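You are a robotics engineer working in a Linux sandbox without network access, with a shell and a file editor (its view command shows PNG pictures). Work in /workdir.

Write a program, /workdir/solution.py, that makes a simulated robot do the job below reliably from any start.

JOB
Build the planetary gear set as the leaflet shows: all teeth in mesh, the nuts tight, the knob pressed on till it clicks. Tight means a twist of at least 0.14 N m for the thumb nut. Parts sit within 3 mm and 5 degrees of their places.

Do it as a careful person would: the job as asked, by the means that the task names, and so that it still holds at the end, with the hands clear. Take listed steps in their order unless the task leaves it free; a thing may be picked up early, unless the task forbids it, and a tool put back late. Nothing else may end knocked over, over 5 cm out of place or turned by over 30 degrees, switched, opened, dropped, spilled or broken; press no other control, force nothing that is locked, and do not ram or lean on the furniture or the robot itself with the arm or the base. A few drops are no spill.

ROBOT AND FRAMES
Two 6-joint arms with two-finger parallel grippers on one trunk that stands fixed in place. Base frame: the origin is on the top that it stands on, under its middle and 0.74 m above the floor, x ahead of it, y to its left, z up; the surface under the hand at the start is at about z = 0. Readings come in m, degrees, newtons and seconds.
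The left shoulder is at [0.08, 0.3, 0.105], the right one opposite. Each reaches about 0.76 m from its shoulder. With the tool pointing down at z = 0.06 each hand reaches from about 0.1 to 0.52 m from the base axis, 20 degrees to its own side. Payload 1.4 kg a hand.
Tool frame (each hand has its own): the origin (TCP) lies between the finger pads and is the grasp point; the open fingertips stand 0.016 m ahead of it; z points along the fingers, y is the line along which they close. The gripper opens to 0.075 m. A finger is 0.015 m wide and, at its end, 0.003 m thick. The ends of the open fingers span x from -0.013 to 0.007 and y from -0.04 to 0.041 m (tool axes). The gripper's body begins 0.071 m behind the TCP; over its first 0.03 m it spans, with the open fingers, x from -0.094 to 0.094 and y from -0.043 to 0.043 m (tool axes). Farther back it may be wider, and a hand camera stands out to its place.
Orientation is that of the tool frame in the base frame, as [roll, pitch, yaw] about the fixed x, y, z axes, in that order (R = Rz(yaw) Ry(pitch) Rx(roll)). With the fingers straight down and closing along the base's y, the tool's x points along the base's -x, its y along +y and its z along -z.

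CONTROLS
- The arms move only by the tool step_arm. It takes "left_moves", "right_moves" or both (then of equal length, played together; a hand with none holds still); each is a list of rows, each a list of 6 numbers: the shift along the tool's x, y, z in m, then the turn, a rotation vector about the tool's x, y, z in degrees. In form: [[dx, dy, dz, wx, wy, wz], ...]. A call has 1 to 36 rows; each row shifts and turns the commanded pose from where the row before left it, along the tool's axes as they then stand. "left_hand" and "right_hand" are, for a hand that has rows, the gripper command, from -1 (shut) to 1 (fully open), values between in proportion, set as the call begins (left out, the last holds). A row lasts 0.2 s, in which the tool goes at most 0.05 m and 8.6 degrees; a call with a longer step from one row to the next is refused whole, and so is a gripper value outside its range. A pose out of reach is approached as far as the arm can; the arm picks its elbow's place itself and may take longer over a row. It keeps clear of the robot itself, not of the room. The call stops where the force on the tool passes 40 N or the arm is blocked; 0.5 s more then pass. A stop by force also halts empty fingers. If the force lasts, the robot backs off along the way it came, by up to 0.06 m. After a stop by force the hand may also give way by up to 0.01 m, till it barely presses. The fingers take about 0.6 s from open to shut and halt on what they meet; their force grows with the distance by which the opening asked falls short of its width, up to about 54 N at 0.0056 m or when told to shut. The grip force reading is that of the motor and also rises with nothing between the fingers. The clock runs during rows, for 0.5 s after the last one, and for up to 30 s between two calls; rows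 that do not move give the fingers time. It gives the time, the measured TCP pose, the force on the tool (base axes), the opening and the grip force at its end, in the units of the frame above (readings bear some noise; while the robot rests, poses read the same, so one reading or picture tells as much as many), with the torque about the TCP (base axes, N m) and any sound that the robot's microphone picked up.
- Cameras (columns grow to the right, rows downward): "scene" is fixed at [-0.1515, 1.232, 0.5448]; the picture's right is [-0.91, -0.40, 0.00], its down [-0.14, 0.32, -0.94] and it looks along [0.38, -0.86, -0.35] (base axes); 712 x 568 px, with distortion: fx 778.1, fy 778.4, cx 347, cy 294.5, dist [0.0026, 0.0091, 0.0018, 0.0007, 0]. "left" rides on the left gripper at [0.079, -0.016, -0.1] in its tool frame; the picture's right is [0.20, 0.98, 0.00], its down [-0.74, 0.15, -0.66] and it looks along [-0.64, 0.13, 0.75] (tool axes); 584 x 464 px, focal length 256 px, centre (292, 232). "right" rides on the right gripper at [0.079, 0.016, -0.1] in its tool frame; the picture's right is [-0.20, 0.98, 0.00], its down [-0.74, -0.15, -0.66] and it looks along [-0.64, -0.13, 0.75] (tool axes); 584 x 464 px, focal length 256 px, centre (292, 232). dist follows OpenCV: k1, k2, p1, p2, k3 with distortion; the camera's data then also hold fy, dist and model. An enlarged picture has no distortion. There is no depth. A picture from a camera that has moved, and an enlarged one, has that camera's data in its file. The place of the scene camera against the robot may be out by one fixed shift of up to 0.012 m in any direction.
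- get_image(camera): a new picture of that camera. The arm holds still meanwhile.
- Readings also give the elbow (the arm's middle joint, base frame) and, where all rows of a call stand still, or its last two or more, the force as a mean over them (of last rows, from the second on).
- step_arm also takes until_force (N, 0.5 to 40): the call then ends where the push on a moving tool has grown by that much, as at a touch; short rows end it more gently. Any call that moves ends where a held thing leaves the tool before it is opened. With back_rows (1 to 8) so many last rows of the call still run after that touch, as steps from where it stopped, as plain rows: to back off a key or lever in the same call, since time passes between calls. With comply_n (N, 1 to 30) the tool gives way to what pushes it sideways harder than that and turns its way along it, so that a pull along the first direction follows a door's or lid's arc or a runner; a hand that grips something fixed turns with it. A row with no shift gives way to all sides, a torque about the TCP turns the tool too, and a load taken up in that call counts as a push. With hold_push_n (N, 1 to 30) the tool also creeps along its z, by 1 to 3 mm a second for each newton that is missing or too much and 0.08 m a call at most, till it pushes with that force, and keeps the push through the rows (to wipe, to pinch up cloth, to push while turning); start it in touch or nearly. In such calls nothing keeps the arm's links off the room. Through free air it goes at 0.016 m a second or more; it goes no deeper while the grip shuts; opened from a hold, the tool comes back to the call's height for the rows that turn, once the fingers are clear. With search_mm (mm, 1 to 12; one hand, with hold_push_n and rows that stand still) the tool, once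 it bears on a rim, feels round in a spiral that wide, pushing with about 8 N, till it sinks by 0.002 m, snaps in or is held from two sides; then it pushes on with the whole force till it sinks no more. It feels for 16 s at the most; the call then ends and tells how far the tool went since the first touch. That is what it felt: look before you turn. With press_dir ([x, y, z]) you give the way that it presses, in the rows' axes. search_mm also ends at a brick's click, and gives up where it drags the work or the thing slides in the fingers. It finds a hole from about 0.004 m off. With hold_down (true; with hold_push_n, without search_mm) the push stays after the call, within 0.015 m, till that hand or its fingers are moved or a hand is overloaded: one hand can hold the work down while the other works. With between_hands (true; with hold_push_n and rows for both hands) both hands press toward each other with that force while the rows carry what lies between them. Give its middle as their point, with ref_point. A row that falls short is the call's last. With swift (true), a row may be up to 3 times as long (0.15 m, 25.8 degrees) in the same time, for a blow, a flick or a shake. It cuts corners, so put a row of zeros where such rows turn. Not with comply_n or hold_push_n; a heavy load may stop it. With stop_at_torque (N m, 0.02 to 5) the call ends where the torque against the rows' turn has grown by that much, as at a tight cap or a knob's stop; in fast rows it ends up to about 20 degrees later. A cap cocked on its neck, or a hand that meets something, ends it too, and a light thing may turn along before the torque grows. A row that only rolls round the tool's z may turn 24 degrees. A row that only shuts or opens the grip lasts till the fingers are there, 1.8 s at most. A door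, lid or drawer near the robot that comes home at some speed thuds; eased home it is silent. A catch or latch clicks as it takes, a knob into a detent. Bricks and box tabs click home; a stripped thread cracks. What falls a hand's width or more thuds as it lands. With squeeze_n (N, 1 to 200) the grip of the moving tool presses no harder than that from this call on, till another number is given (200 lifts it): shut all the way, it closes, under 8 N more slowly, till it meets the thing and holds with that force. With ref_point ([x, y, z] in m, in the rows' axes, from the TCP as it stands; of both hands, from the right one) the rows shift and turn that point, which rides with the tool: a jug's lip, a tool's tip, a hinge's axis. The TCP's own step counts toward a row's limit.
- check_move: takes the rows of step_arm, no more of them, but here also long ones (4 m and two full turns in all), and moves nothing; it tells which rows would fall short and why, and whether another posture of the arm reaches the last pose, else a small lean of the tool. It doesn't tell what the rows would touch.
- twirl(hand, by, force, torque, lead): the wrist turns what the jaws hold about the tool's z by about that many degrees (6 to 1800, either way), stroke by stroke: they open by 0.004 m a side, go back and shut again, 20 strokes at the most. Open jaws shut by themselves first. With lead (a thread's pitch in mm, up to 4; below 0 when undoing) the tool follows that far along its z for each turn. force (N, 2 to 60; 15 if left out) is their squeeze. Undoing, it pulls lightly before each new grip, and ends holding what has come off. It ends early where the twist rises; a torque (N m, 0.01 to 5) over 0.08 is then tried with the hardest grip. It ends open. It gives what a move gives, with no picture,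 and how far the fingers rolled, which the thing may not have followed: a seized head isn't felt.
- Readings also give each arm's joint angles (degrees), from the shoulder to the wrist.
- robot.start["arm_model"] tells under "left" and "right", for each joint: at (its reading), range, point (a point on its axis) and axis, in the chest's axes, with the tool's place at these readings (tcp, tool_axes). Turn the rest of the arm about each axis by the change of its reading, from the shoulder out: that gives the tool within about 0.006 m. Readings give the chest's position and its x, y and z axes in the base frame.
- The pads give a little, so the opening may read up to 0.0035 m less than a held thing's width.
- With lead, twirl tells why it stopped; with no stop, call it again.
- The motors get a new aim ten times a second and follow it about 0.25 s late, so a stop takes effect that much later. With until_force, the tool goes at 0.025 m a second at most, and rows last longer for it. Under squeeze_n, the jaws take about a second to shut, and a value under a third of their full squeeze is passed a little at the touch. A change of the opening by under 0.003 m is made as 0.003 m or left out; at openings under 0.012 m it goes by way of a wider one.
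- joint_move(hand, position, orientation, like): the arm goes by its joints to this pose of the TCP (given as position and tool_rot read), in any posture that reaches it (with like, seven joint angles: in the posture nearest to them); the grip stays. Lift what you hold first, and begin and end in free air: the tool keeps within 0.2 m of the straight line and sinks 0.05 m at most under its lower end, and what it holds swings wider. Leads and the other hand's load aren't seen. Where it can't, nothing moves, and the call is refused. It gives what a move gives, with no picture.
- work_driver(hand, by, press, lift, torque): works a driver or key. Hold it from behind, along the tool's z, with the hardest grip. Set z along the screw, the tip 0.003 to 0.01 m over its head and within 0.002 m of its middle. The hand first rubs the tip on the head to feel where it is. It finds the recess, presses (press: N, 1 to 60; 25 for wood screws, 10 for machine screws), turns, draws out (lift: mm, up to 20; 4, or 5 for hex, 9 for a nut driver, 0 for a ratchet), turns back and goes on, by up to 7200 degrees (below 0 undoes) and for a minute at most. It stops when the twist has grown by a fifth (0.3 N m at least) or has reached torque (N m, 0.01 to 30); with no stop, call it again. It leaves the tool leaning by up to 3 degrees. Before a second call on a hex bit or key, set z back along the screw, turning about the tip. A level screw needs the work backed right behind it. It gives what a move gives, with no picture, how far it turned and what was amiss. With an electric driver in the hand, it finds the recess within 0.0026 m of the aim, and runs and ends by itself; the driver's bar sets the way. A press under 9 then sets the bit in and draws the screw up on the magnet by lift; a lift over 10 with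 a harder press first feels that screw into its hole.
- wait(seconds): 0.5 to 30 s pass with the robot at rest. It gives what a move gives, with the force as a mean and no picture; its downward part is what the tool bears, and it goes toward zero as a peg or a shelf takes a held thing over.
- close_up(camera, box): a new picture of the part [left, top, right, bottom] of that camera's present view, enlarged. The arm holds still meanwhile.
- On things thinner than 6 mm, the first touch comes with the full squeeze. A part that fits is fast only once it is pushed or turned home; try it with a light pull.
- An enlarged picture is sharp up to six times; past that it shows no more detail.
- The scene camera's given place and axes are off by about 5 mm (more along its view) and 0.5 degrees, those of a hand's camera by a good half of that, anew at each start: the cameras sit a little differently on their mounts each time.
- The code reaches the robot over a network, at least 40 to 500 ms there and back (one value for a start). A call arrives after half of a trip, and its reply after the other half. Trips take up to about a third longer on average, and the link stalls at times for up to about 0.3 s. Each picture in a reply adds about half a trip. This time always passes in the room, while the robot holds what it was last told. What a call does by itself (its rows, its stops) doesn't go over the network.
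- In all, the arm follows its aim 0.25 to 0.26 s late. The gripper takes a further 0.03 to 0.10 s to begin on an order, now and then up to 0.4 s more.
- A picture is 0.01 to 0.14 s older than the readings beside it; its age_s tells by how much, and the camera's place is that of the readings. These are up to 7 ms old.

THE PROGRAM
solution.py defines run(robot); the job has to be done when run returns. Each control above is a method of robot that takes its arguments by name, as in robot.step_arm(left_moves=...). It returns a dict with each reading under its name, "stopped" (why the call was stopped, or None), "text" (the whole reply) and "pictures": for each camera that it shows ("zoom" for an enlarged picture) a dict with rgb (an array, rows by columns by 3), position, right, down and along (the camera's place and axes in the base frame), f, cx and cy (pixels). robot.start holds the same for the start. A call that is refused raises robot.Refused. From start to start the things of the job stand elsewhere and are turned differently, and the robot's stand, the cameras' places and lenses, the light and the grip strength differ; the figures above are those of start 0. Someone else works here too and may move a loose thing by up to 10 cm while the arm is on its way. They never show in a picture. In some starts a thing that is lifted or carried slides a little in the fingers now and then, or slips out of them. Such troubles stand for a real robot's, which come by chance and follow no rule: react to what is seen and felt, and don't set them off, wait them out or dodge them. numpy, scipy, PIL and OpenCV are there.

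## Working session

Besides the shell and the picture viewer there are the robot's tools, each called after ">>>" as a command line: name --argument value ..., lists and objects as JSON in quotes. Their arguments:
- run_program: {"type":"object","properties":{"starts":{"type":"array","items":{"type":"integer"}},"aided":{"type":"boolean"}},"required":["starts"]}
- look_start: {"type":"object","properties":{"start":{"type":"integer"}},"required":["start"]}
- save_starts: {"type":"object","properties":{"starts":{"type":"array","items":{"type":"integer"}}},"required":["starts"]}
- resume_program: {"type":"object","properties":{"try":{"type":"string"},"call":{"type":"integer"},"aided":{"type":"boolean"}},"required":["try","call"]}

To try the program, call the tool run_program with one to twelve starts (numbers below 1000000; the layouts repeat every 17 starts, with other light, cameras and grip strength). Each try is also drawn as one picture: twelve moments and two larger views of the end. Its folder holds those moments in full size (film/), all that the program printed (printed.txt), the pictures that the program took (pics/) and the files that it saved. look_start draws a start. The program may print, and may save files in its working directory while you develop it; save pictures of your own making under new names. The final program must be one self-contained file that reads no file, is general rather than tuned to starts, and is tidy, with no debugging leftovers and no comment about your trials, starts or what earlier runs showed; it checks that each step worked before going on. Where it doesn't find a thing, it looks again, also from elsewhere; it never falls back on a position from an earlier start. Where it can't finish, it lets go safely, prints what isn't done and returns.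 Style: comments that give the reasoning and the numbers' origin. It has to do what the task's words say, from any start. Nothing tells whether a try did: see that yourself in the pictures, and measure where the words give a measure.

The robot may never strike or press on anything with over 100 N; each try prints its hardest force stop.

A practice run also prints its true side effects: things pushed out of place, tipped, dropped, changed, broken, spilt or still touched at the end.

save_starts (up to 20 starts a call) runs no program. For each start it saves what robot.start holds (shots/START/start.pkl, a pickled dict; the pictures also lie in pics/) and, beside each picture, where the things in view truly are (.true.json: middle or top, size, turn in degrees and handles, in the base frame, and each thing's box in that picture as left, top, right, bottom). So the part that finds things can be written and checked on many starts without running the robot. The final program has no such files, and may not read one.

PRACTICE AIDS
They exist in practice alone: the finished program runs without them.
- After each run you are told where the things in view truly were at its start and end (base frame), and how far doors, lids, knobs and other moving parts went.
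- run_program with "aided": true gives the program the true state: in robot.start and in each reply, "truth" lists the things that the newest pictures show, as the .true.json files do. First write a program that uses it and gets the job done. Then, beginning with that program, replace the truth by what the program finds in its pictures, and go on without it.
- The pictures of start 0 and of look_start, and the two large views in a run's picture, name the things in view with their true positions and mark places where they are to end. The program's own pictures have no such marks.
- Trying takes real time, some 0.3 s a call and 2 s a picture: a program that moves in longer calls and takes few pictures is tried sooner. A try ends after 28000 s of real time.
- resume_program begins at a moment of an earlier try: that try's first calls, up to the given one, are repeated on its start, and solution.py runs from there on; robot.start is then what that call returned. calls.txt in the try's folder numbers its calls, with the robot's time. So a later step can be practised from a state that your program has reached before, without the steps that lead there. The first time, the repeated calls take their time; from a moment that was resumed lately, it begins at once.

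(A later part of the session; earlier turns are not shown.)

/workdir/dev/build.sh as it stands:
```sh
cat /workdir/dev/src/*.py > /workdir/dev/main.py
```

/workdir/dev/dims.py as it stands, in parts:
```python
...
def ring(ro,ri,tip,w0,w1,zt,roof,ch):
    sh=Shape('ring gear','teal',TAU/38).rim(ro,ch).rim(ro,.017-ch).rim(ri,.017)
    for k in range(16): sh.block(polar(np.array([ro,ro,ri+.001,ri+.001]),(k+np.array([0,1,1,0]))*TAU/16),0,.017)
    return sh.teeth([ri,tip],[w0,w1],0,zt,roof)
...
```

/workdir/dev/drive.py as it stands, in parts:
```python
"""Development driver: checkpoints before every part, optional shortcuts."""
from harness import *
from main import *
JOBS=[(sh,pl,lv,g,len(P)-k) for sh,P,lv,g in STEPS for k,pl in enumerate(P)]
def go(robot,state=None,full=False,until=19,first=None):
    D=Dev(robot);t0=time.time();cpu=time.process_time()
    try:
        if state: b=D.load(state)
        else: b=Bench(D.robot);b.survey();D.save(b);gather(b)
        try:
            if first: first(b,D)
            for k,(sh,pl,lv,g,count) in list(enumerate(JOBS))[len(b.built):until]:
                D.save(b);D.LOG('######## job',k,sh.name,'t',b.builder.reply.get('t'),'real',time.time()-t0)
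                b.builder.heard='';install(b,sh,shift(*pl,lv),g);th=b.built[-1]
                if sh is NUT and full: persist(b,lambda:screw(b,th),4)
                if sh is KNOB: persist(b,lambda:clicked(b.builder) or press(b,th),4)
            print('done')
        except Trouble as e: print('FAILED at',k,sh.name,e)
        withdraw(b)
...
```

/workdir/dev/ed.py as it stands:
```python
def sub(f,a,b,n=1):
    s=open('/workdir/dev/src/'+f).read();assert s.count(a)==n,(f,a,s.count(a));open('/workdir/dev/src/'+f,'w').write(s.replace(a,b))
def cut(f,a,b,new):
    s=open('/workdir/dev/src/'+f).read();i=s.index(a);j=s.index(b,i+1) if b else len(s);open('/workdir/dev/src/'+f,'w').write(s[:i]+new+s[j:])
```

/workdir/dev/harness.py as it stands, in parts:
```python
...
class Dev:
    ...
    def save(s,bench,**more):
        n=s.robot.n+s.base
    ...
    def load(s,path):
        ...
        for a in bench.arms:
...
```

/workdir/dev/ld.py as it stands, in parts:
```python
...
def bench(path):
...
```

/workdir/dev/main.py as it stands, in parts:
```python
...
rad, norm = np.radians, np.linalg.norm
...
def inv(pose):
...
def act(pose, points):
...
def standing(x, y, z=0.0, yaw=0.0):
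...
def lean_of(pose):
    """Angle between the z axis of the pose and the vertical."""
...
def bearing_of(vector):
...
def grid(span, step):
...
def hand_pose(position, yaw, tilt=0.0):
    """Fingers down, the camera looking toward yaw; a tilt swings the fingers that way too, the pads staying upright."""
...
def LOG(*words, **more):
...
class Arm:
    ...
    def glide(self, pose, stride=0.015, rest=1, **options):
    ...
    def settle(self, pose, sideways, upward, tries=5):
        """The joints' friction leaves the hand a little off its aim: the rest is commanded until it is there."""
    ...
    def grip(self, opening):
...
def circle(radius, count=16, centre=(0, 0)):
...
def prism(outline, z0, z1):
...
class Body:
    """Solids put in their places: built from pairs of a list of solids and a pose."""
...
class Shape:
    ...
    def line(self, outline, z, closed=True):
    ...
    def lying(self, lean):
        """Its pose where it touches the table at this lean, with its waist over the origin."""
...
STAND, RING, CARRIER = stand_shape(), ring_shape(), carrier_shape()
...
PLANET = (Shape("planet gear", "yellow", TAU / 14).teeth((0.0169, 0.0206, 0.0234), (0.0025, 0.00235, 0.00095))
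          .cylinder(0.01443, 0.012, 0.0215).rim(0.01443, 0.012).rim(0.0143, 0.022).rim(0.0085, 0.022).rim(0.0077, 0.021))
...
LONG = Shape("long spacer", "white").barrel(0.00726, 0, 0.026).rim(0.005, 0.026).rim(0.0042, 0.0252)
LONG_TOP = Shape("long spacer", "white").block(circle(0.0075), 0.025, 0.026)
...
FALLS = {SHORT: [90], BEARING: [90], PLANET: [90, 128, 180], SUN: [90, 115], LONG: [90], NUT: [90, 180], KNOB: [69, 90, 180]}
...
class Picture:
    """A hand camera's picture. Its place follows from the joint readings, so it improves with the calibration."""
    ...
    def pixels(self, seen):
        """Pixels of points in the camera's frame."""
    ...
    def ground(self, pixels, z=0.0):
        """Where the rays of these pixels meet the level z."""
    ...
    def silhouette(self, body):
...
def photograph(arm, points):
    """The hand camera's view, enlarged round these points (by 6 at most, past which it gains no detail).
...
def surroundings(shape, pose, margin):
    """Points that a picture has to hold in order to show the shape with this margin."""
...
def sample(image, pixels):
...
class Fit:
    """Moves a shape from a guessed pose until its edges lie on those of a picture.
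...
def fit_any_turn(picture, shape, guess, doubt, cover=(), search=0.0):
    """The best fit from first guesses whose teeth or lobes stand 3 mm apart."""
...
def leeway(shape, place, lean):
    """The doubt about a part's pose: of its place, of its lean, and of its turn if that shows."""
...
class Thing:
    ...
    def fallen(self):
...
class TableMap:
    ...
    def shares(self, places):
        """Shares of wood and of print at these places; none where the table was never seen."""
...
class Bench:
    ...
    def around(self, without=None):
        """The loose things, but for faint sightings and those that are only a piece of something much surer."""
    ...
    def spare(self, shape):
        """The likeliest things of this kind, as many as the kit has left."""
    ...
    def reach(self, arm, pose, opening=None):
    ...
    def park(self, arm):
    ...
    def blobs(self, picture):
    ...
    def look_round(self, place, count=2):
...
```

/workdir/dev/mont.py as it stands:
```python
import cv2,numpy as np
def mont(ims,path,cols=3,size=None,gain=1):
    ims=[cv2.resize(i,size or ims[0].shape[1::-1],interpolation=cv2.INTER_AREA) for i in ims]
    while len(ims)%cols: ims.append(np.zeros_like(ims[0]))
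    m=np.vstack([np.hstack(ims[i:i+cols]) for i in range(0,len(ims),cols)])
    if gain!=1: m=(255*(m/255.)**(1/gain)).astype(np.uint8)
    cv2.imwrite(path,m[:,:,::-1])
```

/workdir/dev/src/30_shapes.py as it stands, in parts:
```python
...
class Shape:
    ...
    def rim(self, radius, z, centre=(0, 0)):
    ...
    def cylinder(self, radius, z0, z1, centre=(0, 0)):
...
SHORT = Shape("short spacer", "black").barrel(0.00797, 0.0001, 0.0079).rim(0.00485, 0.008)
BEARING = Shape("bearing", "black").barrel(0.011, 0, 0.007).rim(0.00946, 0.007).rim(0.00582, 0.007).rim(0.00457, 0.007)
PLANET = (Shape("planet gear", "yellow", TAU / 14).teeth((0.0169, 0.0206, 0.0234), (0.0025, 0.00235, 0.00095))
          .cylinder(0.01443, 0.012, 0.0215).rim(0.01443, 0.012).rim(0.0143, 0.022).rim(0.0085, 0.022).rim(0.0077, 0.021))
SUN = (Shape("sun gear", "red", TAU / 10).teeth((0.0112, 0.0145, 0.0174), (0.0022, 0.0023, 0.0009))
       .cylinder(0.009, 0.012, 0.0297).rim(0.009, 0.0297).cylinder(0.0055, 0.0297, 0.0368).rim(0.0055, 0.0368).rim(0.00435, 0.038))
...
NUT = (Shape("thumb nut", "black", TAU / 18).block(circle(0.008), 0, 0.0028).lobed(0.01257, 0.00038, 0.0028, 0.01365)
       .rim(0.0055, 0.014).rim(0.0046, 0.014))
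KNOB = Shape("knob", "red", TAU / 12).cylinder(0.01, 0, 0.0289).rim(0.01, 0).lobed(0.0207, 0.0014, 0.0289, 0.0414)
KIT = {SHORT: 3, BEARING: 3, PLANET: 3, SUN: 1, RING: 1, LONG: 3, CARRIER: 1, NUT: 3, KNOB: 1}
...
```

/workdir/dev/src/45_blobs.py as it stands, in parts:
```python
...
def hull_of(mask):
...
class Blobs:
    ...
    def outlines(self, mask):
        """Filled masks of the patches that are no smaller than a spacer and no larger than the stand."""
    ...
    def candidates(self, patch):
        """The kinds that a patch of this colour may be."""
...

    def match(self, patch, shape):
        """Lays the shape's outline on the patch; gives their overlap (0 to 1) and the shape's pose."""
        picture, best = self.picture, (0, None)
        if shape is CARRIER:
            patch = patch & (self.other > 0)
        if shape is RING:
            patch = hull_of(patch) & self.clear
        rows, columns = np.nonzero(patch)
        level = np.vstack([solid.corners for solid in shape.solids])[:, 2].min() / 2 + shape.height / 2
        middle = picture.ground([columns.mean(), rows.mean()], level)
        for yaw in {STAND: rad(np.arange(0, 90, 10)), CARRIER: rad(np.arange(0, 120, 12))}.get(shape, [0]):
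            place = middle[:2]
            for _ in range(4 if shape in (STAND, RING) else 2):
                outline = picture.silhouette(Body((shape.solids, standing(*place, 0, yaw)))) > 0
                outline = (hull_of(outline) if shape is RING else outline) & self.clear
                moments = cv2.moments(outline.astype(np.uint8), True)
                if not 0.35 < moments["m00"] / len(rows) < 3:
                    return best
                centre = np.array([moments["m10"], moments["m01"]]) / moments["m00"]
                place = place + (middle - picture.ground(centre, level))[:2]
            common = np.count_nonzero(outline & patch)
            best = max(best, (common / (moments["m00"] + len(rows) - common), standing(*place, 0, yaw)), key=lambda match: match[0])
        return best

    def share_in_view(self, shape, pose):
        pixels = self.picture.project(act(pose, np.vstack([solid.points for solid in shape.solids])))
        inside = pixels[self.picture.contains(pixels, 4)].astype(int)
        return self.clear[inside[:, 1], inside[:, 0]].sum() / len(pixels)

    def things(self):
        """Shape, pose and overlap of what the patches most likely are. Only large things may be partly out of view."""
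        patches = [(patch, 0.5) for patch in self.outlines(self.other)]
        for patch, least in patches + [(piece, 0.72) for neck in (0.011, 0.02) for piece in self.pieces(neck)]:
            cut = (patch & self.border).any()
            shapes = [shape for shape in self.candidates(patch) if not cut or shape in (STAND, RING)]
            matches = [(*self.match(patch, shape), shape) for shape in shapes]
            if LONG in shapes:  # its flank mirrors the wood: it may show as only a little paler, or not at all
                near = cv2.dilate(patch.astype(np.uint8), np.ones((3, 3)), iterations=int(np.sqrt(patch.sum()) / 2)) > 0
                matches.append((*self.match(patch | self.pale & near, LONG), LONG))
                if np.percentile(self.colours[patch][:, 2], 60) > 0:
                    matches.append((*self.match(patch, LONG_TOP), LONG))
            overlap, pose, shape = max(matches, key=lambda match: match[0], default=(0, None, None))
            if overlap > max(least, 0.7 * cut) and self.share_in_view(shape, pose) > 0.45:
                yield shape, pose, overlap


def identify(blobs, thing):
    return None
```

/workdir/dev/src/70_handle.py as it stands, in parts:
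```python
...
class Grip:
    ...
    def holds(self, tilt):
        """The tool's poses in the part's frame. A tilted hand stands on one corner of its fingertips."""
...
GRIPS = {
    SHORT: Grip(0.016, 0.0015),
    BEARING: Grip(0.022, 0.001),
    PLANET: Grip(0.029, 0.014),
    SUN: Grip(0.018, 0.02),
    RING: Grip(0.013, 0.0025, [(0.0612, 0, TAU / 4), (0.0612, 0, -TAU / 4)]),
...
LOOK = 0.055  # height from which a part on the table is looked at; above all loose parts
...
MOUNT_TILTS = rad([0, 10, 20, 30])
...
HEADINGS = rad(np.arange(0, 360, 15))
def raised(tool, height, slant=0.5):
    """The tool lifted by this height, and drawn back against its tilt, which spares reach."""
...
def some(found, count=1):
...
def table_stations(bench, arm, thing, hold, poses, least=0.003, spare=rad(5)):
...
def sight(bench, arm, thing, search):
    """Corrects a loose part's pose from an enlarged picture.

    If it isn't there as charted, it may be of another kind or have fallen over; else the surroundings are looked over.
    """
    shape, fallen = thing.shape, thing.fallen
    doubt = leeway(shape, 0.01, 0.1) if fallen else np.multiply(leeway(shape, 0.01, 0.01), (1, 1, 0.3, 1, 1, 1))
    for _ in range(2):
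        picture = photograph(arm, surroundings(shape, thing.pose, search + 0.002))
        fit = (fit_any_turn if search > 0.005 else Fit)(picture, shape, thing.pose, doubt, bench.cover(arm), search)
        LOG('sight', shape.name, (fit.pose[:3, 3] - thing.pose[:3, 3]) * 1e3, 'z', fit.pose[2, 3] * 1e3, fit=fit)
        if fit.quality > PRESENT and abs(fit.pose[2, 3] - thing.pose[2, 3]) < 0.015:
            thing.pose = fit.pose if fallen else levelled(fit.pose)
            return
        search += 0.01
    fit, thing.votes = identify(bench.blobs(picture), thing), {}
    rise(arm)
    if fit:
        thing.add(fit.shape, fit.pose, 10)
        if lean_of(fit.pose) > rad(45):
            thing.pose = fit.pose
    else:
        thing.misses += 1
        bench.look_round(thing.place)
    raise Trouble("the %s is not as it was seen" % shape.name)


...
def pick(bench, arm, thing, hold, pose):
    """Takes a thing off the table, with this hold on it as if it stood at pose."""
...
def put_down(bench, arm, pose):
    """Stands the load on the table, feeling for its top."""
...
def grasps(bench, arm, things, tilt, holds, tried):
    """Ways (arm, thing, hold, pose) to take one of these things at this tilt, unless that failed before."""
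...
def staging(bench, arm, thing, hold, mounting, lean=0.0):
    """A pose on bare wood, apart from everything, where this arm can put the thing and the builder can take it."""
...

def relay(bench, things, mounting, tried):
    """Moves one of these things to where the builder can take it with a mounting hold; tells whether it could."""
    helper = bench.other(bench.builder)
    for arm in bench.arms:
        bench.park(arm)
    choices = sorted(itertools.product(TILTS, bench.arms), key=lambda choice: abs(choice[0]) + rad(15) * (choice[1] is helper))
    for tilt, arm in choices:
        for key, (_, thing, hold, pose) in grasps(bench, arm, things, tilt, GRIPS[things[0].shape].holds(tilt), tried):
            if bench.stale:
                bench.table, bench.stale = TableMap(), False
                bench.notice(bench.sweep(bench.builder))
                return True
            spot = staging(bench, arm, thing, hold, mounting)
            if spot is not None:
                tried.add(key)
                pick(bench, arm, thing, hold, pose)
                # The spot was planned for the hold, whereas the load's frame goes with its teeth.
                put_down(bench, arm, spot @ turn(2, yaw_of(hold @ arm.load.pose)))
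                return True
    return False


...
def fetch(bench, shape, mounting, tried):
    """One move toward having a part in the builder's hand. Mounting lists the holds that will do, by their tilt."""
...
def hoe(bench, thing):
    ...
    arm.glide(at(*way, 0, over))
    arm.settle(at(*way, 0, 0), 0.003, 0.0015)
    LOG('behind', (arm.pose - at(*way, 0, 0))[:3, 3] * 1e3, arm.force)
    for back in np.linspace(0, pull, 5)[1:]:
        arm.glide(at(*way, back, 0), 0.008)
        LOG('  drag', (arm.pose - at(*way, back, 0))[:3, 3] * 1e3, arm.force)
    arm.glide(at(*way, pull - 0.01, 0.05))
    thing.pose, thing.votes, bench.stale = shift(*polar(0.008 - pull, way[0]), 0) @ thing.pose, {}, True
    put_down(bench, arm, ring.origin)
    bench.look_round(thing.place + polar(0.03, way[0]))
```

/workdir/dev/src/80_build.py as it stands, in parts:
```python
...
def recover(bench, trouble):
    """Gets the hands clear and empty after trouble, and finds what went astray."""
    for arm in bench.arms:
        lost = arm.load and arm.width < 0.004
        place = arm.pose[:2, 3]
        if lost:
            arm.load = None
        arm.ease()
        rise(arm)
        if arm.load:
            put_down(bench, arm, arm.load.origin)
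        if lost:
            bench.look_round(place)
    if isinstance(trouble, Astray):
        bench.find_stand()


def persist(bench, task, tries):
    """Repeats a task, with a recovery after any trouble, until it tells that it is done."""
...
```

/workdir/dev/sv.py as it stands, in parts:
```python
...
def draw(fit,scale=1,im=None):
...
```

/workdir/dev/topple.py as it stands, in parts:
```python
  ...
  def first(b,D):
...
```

View /workdir/dev/a.png

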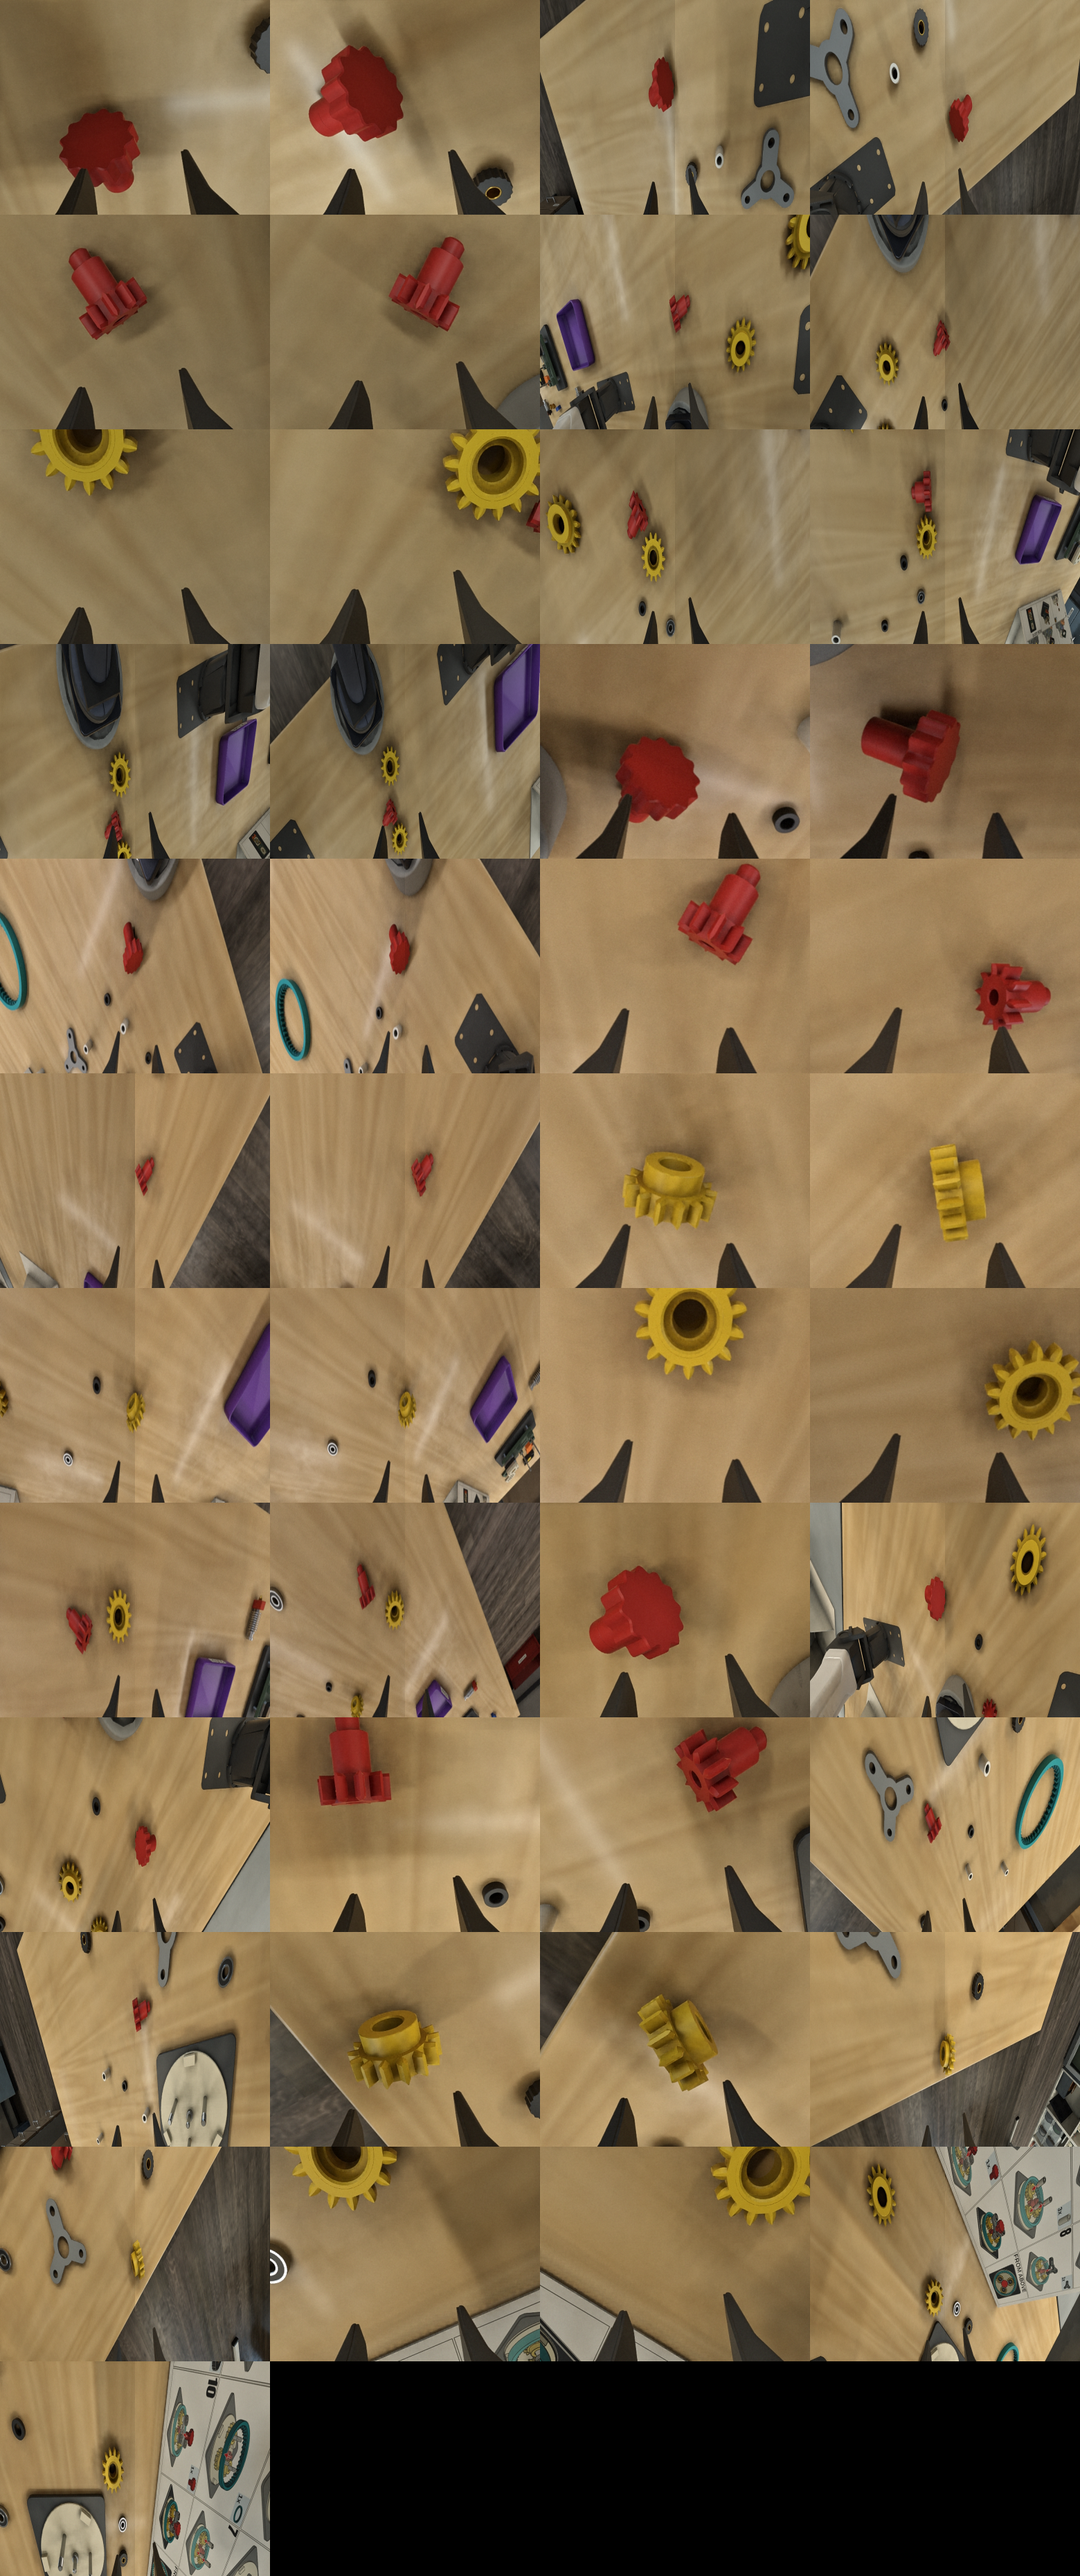

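```bash
cd /workdir/dev; python3 - <<'E'
from ed import *
cut('45_blobs.py','    def match(self, patch, shape):','    def share_in_view','''    def matches(self, patch, shape, lean=0.0):
        """Lays the shape's outline on the patch at each heading that matters; yields their overlap (0 to 1) and the pose."""
        picture, rest = self.picture, shape.lying(lean) if lean else np.eye(4)
        if shape is CARRIER:
            patch = patch & (self.other > 0)
        if shape is RING:
            patch = hull_of(patch) & self.clear
        rows, columns = np.nonzero(patch)
        body = Body((shape.solids, rest))
        level = (body.bottom + body.top) / 2
        middle = picture.ground([columns.mean(), rows.mean()], level)
        yaws = {STAND: range(0, 90, 10), CARRIER: range(0, 120, 12)}.get(shape, range(0, 360, 12) if 0 < lean < np.pi else [0])
        for yaw in rad(yaws):
            place = middle[:2]
            for _ in range(4 if shape in (STAND, RING) else 2):
                outline = picture.silhouette(Body((shape.solids, standing(*place, 0, yaw) @ rest))) > 0
                outline = (hull_of(outline) if shape is RING else outline) & self.clear
                moments = cv2.moments(outline.astype(np.uint8), True)
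                if not 0.35 < moments["m00"] / len(rows) < 3:
                    return
                centre = np.array([moments["m10"], moments["m01"]]) / moments["m00"]
                place = place + (middle - picture.ground(centre, level))[:2]
            common = np.count_nonzero(outline & patch)
            yield common / (moments["m00"] + len(rows) - common), standing(*place, 0, yaw) @ rest

    def guesses(self, patch, shapes, falls=False):
        """Overlap, pose and shape for each way in which one of these shapes may make this patch, the best first."""
        trials = [(patch, shape, shape) for shape in shapes]
        if LONG in shapes:  # its flank mirrors the wood: it may show as only a little paler, or not at all
            near = cv2.dilate(patch.astype(np.uint8), np.ones((3, 3)), iterations=int(np.sqrt(patch.sum()) / 2)) > 0
            trials.append((patch | self.pale & near, LONG, LONG))
            if np.percentile(self.colours[patch][:, 2], 60) > 0:
                trials.append((patch, LONG_TOP, LONG))
        found = [(*match, shape) for mask, model, shape in trials for lean in rad([0] + FALLS.get(model, []) * falls)
                 for match in self.matches(mask, model, lean)]
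        return sorted(found, key=lambda guess: -guess[0])

''')
cut('45_blobs.py','            shapes = [shape for shape in self.candidates(patch) if not cut',None,'''            shapes = [shape for shape in self.candidates(patch) if not cut or shape in (STAND, RING)]
            for overlap, pose, shape in self.guesses(patch, shapes)[:1]:
                if overlap > max(least, 0.7 * cut) and self.share_in_view(shape, pose) > 0.45:
                    yield shape, pose, overlap

    def identify(self, place):
        """The fit of whichever small part is at this place in a close picture, upright or fallen; None if none fits."""
        near = self.picture.silhouette(Body(([prism(circle(0.015, 16, place), 0, 0.02)], np.eye(4)))) > 0
        fits = []
        for patch in (patch for patch in self.outlines(self.other) if (patch & near).any()):
            guesses = self.guesses(patch, [shape for shape in self.candidates(patch) if shape in FALLS], True)
            tried = []
            for overlap, pose, shape in guesses:
                if overlap > 0.75 * guesses[0][0] and not any(shape is kind and pose[:3, 2] @ axis > 0.95 for kind, axis in tried):
                    tried.append((shape, pose[:3, 2]))
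                    fit = fit_any_turn(self.picture, shape, pose, leeway(shape, 0.005, 0.15), search=0.003)
                    fits.append(Fit(self.picture, shape, fit.pose, leeway(shape, 0.005, 0.15)))
        fits = [fit for fit in fits if fit.quality > 0.6 and abs(Body((fit.shape.solids, fit.pose)).bottom) < 0.012]
        return max(fits, key=lambda fit: fit.quality, default=None)
''')
sub('70_handle.py','identify(bench.blobs(picture), thing), {}','bench.blobs(picture).identify(thing.place), {}')
E
sh build.sh; cat > idt.py <<'E'
from ld import *
from mont import mont
import glob,time
ims=[]
for d in sys.argv[1:]:
  for d in sorted(glob.glob('/workdir/runs/'+d)):
    if not os.path.exists(d+'/fallen.pkl'): continue
    b=bench(sorted(glob.glob(d+'/state*.pkl'))[-1]);arms={a.name:a for a in b.arms}
    for f in pickle.load(open(d+'/fallen.pkl','rb')):
        p=Picture.__new__(Picture);p.arm=arms[f['arm']];p.rgb=f['rgb'];p.f=f['f'];p.centre=f['centre'];p.q=f['q'];p.width=f['width'];p.size=np.array(p.rgb.shape[1::-1])
        B=b.blobs(p)
        if f['wide']:
            T=[(norm(pose[:2,3]-f['place']),sh.name,o) for sh,pose,o in B.things()]
            print(d[-2:],f['name'],'wide',[(n[:6],round(g*1e3),round(o,2)) for g,n,o in sorted(T)[:2] if g<.07]);continue
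        t=time.time();fit=B.identify(f['place'])
        print(d[-2:],f['name'],'close',fit and (fit.shape.name,'q%.2f n%d lean %.0f bottom %.1f'%(fit.quality,fit.count,np.degrees(lean_of(fit.pose)),Body((fit.shape.solids,fit.pose)).bottom*1e3),(act(fit.pose,(0,0,fit.shape.waist))*1e3).round(),round(np.degrees(bearing_of(fit.pose[:2,2])))),'%.1fs'%(time.time()-t))
        ims.append(draw(fit) if fit else p.rgb)
mont(ims,'a.png',6,size=(266,212))
E
python3 idt.py '031_*'
```

```text
54 knob close ('knob', 'q0.78 n174 lean 68 bottom 1.3', array([  77., -554.,   24.]), 103) 2.4s
54 knob close ('knob', 'q0.86 n196 lean 68 bottom 1.1', array([  79., -553.,   24.]), 103) 1.8s
54 knob wide [('knob', 23, np.float64(0.87))]
54 knob wide [('knob', 23, np.float64(0.82))]
54 sun gear close ('sun gear', 'q0.81 n195 lean 116 bottom 3.7', array([145.,   4.,  22.]), -77) 1.3s
54 sun gear close ('sun gear', 'q0.80 n204 lean 116 bottom 3.5', array([146.,   4.,  22.]), -77) 1.3s
54 sun gear wide [('sun ge', 18, np.float64(0.65))]
54 sun gear wide [('sun ge', 23, np.float64(0.71))]
54 planet gear close None 0.0s
54 planet gear close None 0.0s
54 planet gear wide [('planet', 54, np.float64(0.86))]
54 planet gear wide [('planet', 50, np.float64(0.84))]
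54 planet gear wide [('planet', 44, np.float64(0.88))]
54 planet gear wide [('planet', 46, np.float64(0.88))]
58 knob close ('knob', 'q0.74 n176 lean 68 bottom 3.5', array([94., 52., 26.]), 79) 2.6s
58 knob close ('knob', 'q0.70 n213 lean 67 bottom 4.1', array([94., 53., 27.]), 80) 2.4s
58 knob wide [('knob', 16, np.float64(0.78))]
58 knob wide [('knob', 11, np.float64(0.83))]
58 sun gear close ('sun gear', 'q0.73 n198 lean 115 bottom 6.9', array([ 85., 574.,  25.]), -120) 1.9s
58 sun gear close None 0.0s
58 sun gear wide [('sun ge', 32, np.float64(0.64))]
58 sun gear wide [('sun ge', 35, np.float64(0.66))]
58 planet gear close ('planet gear', 'q0.76 n282 lean 91 bottom 7.6', array([282., 636.,  30.]), -122) 4.4s
58 planet gear close None 1.1s
58 planet gear wide [('planet', 15, np.float64(0.83))]
58 planet gear wide [('planet', 20, np.float64(0.86))]
58 planet gear close ('planet gear', 'q0.87 n117 lean 177 bottom 8.7', array([ 64., 637.,  25.]), 134) 4.4s
58 planet gear close None 0.0s
58 planet gear wide [('planet', 37, np.float64(0.85))]
58 planet gear wide [('planet', 33, np.float64(0.9))]
61 knob close ('knob', 'q0.79 n192 lean 68 bottom 3.0', array([135.,  48.,  25.]), -93) 2.1s
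61 knob wide [('knob', 20, np.float64(0.88))]
61 knob wide [('knob', 17, np.float64(0.85))]
61 sun gear close ('sun gear', 'q0.77 n176 lean 114 bottom 1.2', array([ 325., -500.,   19.]), 139) 3.6s
61 sun gear close None 0.0s
61 sun gear wide [('sun ge', 37, np.float64(0.63))]
61 sun gear wide [('sun ge', 39, np.float64(0.64))]
61 planet gear close ('planet gear', 'q0.82 n283 lean 91 bottom 5.2', array([ 234., -659.,   27.]), 117) 4.2s
61 planet gear close ('planet gear', 'q0.74 n279 lean 91 bottom 5.4', array([ 233., -660.,   28.]), 117) 2.3s
61 planet gear wide [('planet', 14, np.float64(0.78)), ('planet', 18, np.float64(0.82))]
61 planet gear wide [('planet', 12, np.float64(0.67))]
61 planet gear close None 0.0s
61 planet gear close None 0.0s
61 planet gear wide [('planet', 58, np.float64(0.88))]
61 planet gear wide [('planet', 56, np.float64(0.87))]
```

View /workdir/dev/a.png

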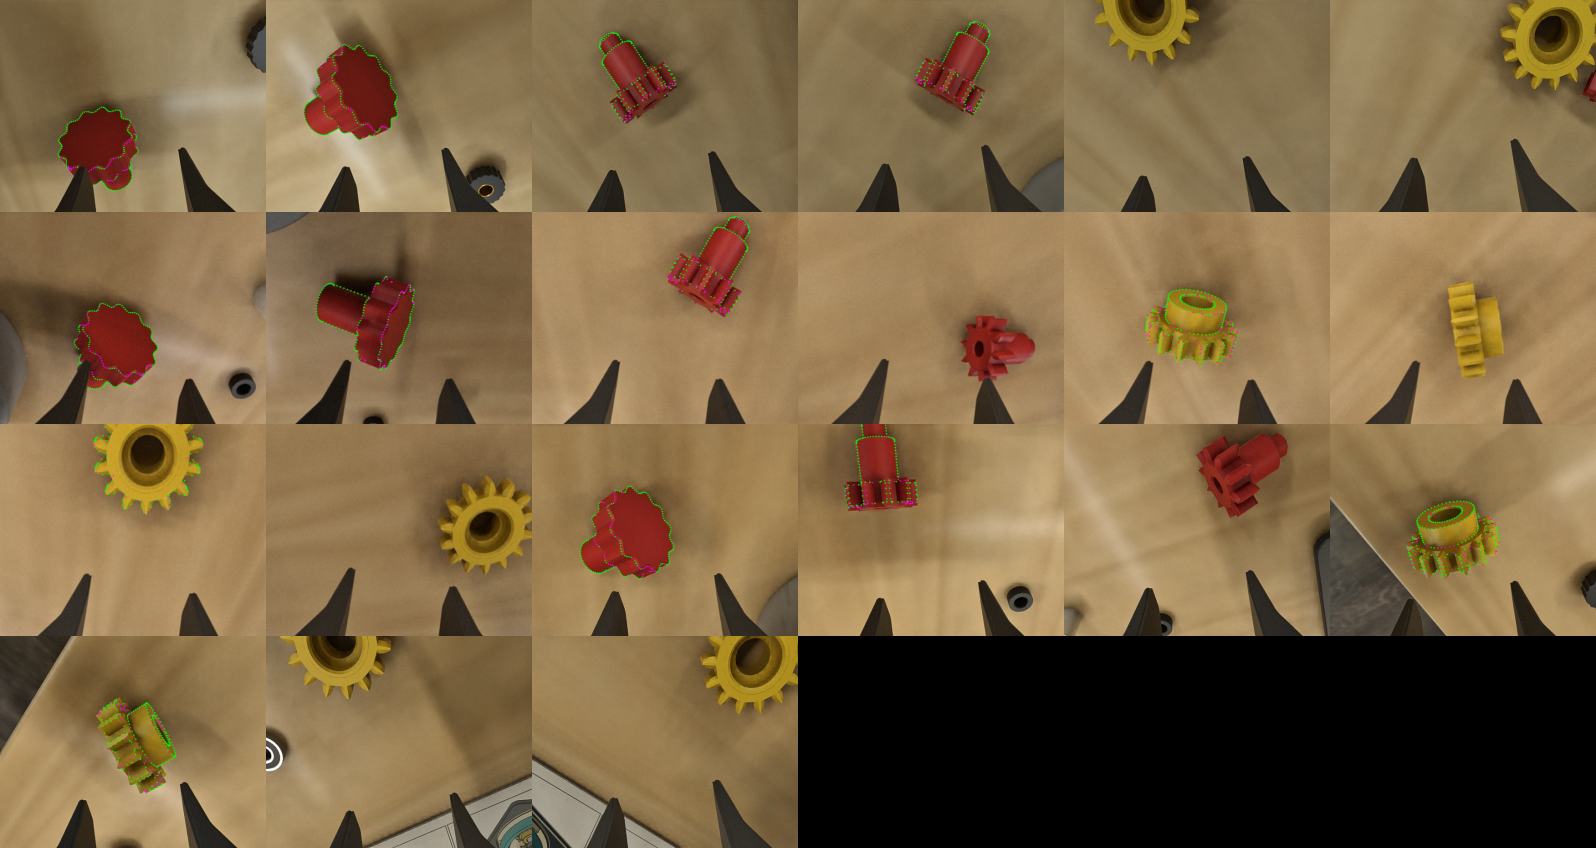

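```bash
cd /workdir/dev; python3 - <<'E'
from ld import *
from mont import mont
import glob
ims=[]
for s,idx in((58,12),(58,13),(54,9),(61,12)):
    d='/workdir/runs/031_start%d'%s
    b=bench(sorted(glob.glob(d+'/state*.pkl'))[-1]);arms={a.name:a for a in b.arms}
    f=pickle.load(open(d+'/fallen.pkl','rb'))[idx]
    p=Picture.__new__(Picture);p.arm=arms[f['arm']];p.rgb=f['rgb'];p.f=f['f'];p.centre=f['centre'];p.q=f['q'];p.width=f['width'];p.size=np.array(p.rgb.shape[1::-1])
    B=b.blobs(p);ys,xs=np.nonzero(B.hues['yellow']);c=p.ground([xs.mean(),ys.mean()],.016)[:2]
    fit=fit_any_turn(p,PLANET,standing(*c)@PLANET.lying(np.pi),leeway(PLANET,.01,.02),search=.015)
    up=fit_any_turn(p,PLANET,standing(*c),np.multiply(leeway(PLANET, 0.01, 0.01), (1, 1, 0.3, 1, 1, 1)),search=.015)
    print(s,fit.quality,fit.pose[:3,3]*1e3,'upright',up.quality,up.pose[:3,3]*1e3)
    g=np.stack(np.meshgrid(np.linspace(-.025,.025,400),np.linspace(-.025,.025,400)),-1)
    im=sample(p.rgb,p.pixels(act(fit.seen,np.dstack([g,np.zeros((400,400))]))))
    for r in(5,10,15,20): cv2.line(im,(200+r*8,195),(200+r*8,205),(255,0,0),1);cv2.line(im,(200-r*8,195),(200-r*8,205),(255,0,0),1)
    ims.append(im)
mont(ims,'a.png',4,gain=1.3)
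E
grep -h ' sight ' /workdir/runs/030_*/log.txt | awk '{n=$3; for(i=1;i<=NF;i++) if($i~/^q[0-9]/) print n, substr($i,2)}' | sort -k1,1 -k2,2n | awk '{a[$1]=a[$1]" "$2} END{for(k in a){n=split(a[k],v," "); print k,n,v[1],v[int(n*.05)+1],v[int(n*.15)+1],v[int(n/2)],v[n]}}'
```

```text
58 0.7966101694915254 [ 64.323 636.759  30.732] upright 0.2975609756097561 [ 67.515 637.202  -1.622]
58 0.8781725888324873 [ 64.369 637.058  31.313] upright 0.2848101265822785 [ 53.85  634.247  -1.272]
54 0.859504132231405 [191.625   5.326  25.253] upright 0.36186770428015563 [187.137   8.244  -1.886]
61 0.8969072164948454 [ 336.299 -180.392   22.527] upright 0.3463414634146341 [ 335.834 -177.978    2.41 ]
ring 51 0.43 0.90 0.93 0.97 0.99
thumb 66 0.61 0.65 0.68 0.74 0.93
short 81 0.00 0.13 0.62 0.78 0.98
long 82 0.00 0.12 0.68 0.81 0.97
carrier 22 0.91 0.94 0.95 0.96 0.99
bearing 80 0.00 0.00 0.70 0.84 0.97
sun 26 0.77 0.78 0.80 0.86 0.93
knob 18 0.80 0.80 0.81 0.87 0.95
planet 82 0.12 0.78 0.79 0.84 0.91
```

View /workdir/dev/a.png

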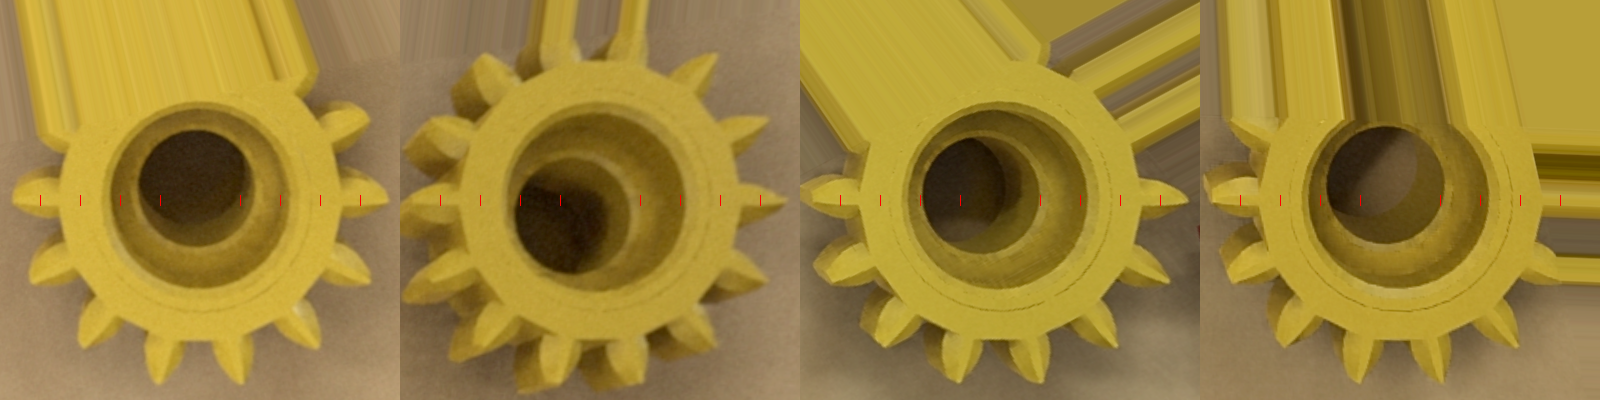

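```bash
cd /workdir/dev; python3 - <<'E'
from ed import *
sub('30_shapes.py','''.cylinder(0.01443, 0.012, 0.0215).rim(0.01443, 0.012).rim(0.0143, 0.022).rim(0.0085, 0.022).rim(0.0077, 0.021))''','''.cylinder(0.01443, 0.012, 0.0215).rim(0.01443, 0.012).rim(0.0143, 0.022).rim(0.0085, 0.022).rim(0.0077, 0.021)
          .rim(0.0112, 0.0002))''')
sub('45_blobs.py','''        return max(fits, key=lambda fit: fit.quality, default=None)''','''        return max(fits, key=lambda fit: fit.quality + 0.1 * (lean_of(fit.pose) < rad(45)), default=None)  # upright is likelier''')
sub('70_handle.py','''def relay(bench''','''def put_away(bench, arm):
    """Puts the load down on a free spot, or failing that where it came from."""
    shape, origin = arm.load.shape, arm.load.origin
    spot = staging(bench, arm, Thing(shape, origin), inv(arm.load.pose), [(0.0, GRIPS[shape].holds(0.0))])
    put_down(bench, arm, origin if spot is None else spot)


def relay(bench''')
sub('70_handle.py','put_down(bench, arm, ring.origin)','put_away(bench, arm)')
sub('80_build.py','put_down(bench, arm, arm.load.origin)','put_away(bench, arm)')
E
sh build.sh; python3 idt.py '031_*' | grep 'planet gear close'
cat > topple.py <<'E'
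"""Dev scenario: lay parts on their sides, then fetch them again."""
from drive import *
def shots(b,D,a,place,name,out):
    for yaw in (0,70):
        try:
            be=bearing_of(place-a.base)+rad(yaw)
            b.reach(a,hand_pose((*place,.075),be),.04)
            p=photograph(a,surroundings(NUT,standing(*place),.035));D.LOG('fallen',name,picture=p)
            out.append(dict(name=name,place=place,rgb=p.rgb,f=p.f,centre=p.centre,q=p.q,width=p.width,arm=a.name,wide=False))
        except Trouble as e: print(name,e)
def topple(shapes):
  def first(b,D):
    a=b.builder;out=[]
    for sh in shapes:
      try:
        things=b.spare(sh)
        tilt,lean=next((t,l) for t,l in ((rad(-25),rad(-72)),(rad(-15),rad(-62)),(rad(45),rad(70))) if some(grasps(b,a,things,t,GRIPS[sh].holds(t),())))
        if sh in(SHORT,BEARING,PLANET,NUT): lean*=84/72
        _,(_,th,hold,pose)=next(grasps(b,a,things,tilt,GRIPS[sh].holds(tilt),()))
        pick(b,a,th,hold,pose)
        places=a.base+grid(.4,.02);r=norm(places-a.base,axis=1)
        ok=(b.table.shares(places[:,None]+circle(.07,12))[...,0].min(1)>.6)&(r>.22)&(r<.45)&(places[:,0]>.18)
        for o in [t for t in b.around() if t.weight>1]+[Thing(STAND,b.stand)]: ok&=norm(places-o.place,axis=1)>o.shape.radius+.05
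        cands=list(places[ok][b.chance.permutation(ok.sum())][:12])+[th.place]
        spot=next(p for up in (.001,.006,.012,.02,.03) for pl in cands for p in some(table_stations(b,a,th,hold,[standing(*pl,up,y)@sh.lying(lean) for y in HEADINGS],.002)))
        b.reach(a,raised(spot@hold,LOOK));a.glide(spot@hold);a.settle(spot@hold,.003,.002);a.load=None;a.grip(.06);a.glide(raised(a.pose,LOOK))
        place=act(spot,(0,0,sh.waist))[:2]
        shots(b,D,a,place,sh.name,out)
        pickle.dump(out,open('fallen.pkl','wb'))
        hidden=[t for t in b.spare(sh)];keep=[(t,t.misses) for t in hidden]
        b.look_round(place)
        n=KIT[sh];real=b.spare
        b.spare=lambda s:[t for t in real(s) if t not in hidden]
        D.LOG('######## fetch fallen',sh.name,place*1e3)
        tried=set();count=[0]
        def task():
            count[0]+=1
            fetch(b,sh,[(t,GRIPS[sh].holds(t)) for t in MOUNT_TILTS],tried);return bool(a.load)
        try: persist(b,task,8);print('fetched',sh.name,count[0])
        except Trouble as e: print('NOT fetched',sh.name)
        del b.spare
        recover(b,None)
      except (Trouble,StopIteration) as e:
        print('topple',sh.name,repr(e));recover(b,None)
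    b.park(a);D.save(b)
  return first
E
cat > /workdir/solution.py <<'E'
import sys
sys.path.insert(0,'/workdir/dev')
from topple import *
def run(robot):
    s=int(os.getcwd().split('start')[-1])
    go(robot,until=0,first=topple([[LONG,KNOB],[NUT,SUN],[SHORT,LONG],[BEARING,PLANET]][s%4]))
E
```

```text
54 planet gear close None 0.0s
54 planet gear close None 0.0s
58 planet gear close ('planet gear', 'q0.76 n282 lean 91 bottom 7.6', array([282., 636.,  30.]), -122) 4.2s
58 planet gear close None 1.0s
58 planet gear close ('planet gear', 'q0.92 n162 lean 177 bottom 8.9', array([ 64., 637.,  25.]), 120) 4.1s
58 planet gear close None 0.0s
61 planet gear close ('planet gear', 'q0.82 n283 lean 91 bottom 5.2', array([ 234., -659.,   27.]), 117) 4.0s
61 planet gear close ('planet gear', 'q0.74 n279 lean 91 bottom 5.4', array([ 233., -660.,   28.]), 117) 2.1s
61 planet gear close None 0.0s
61 planet gear close None 0.0s
```

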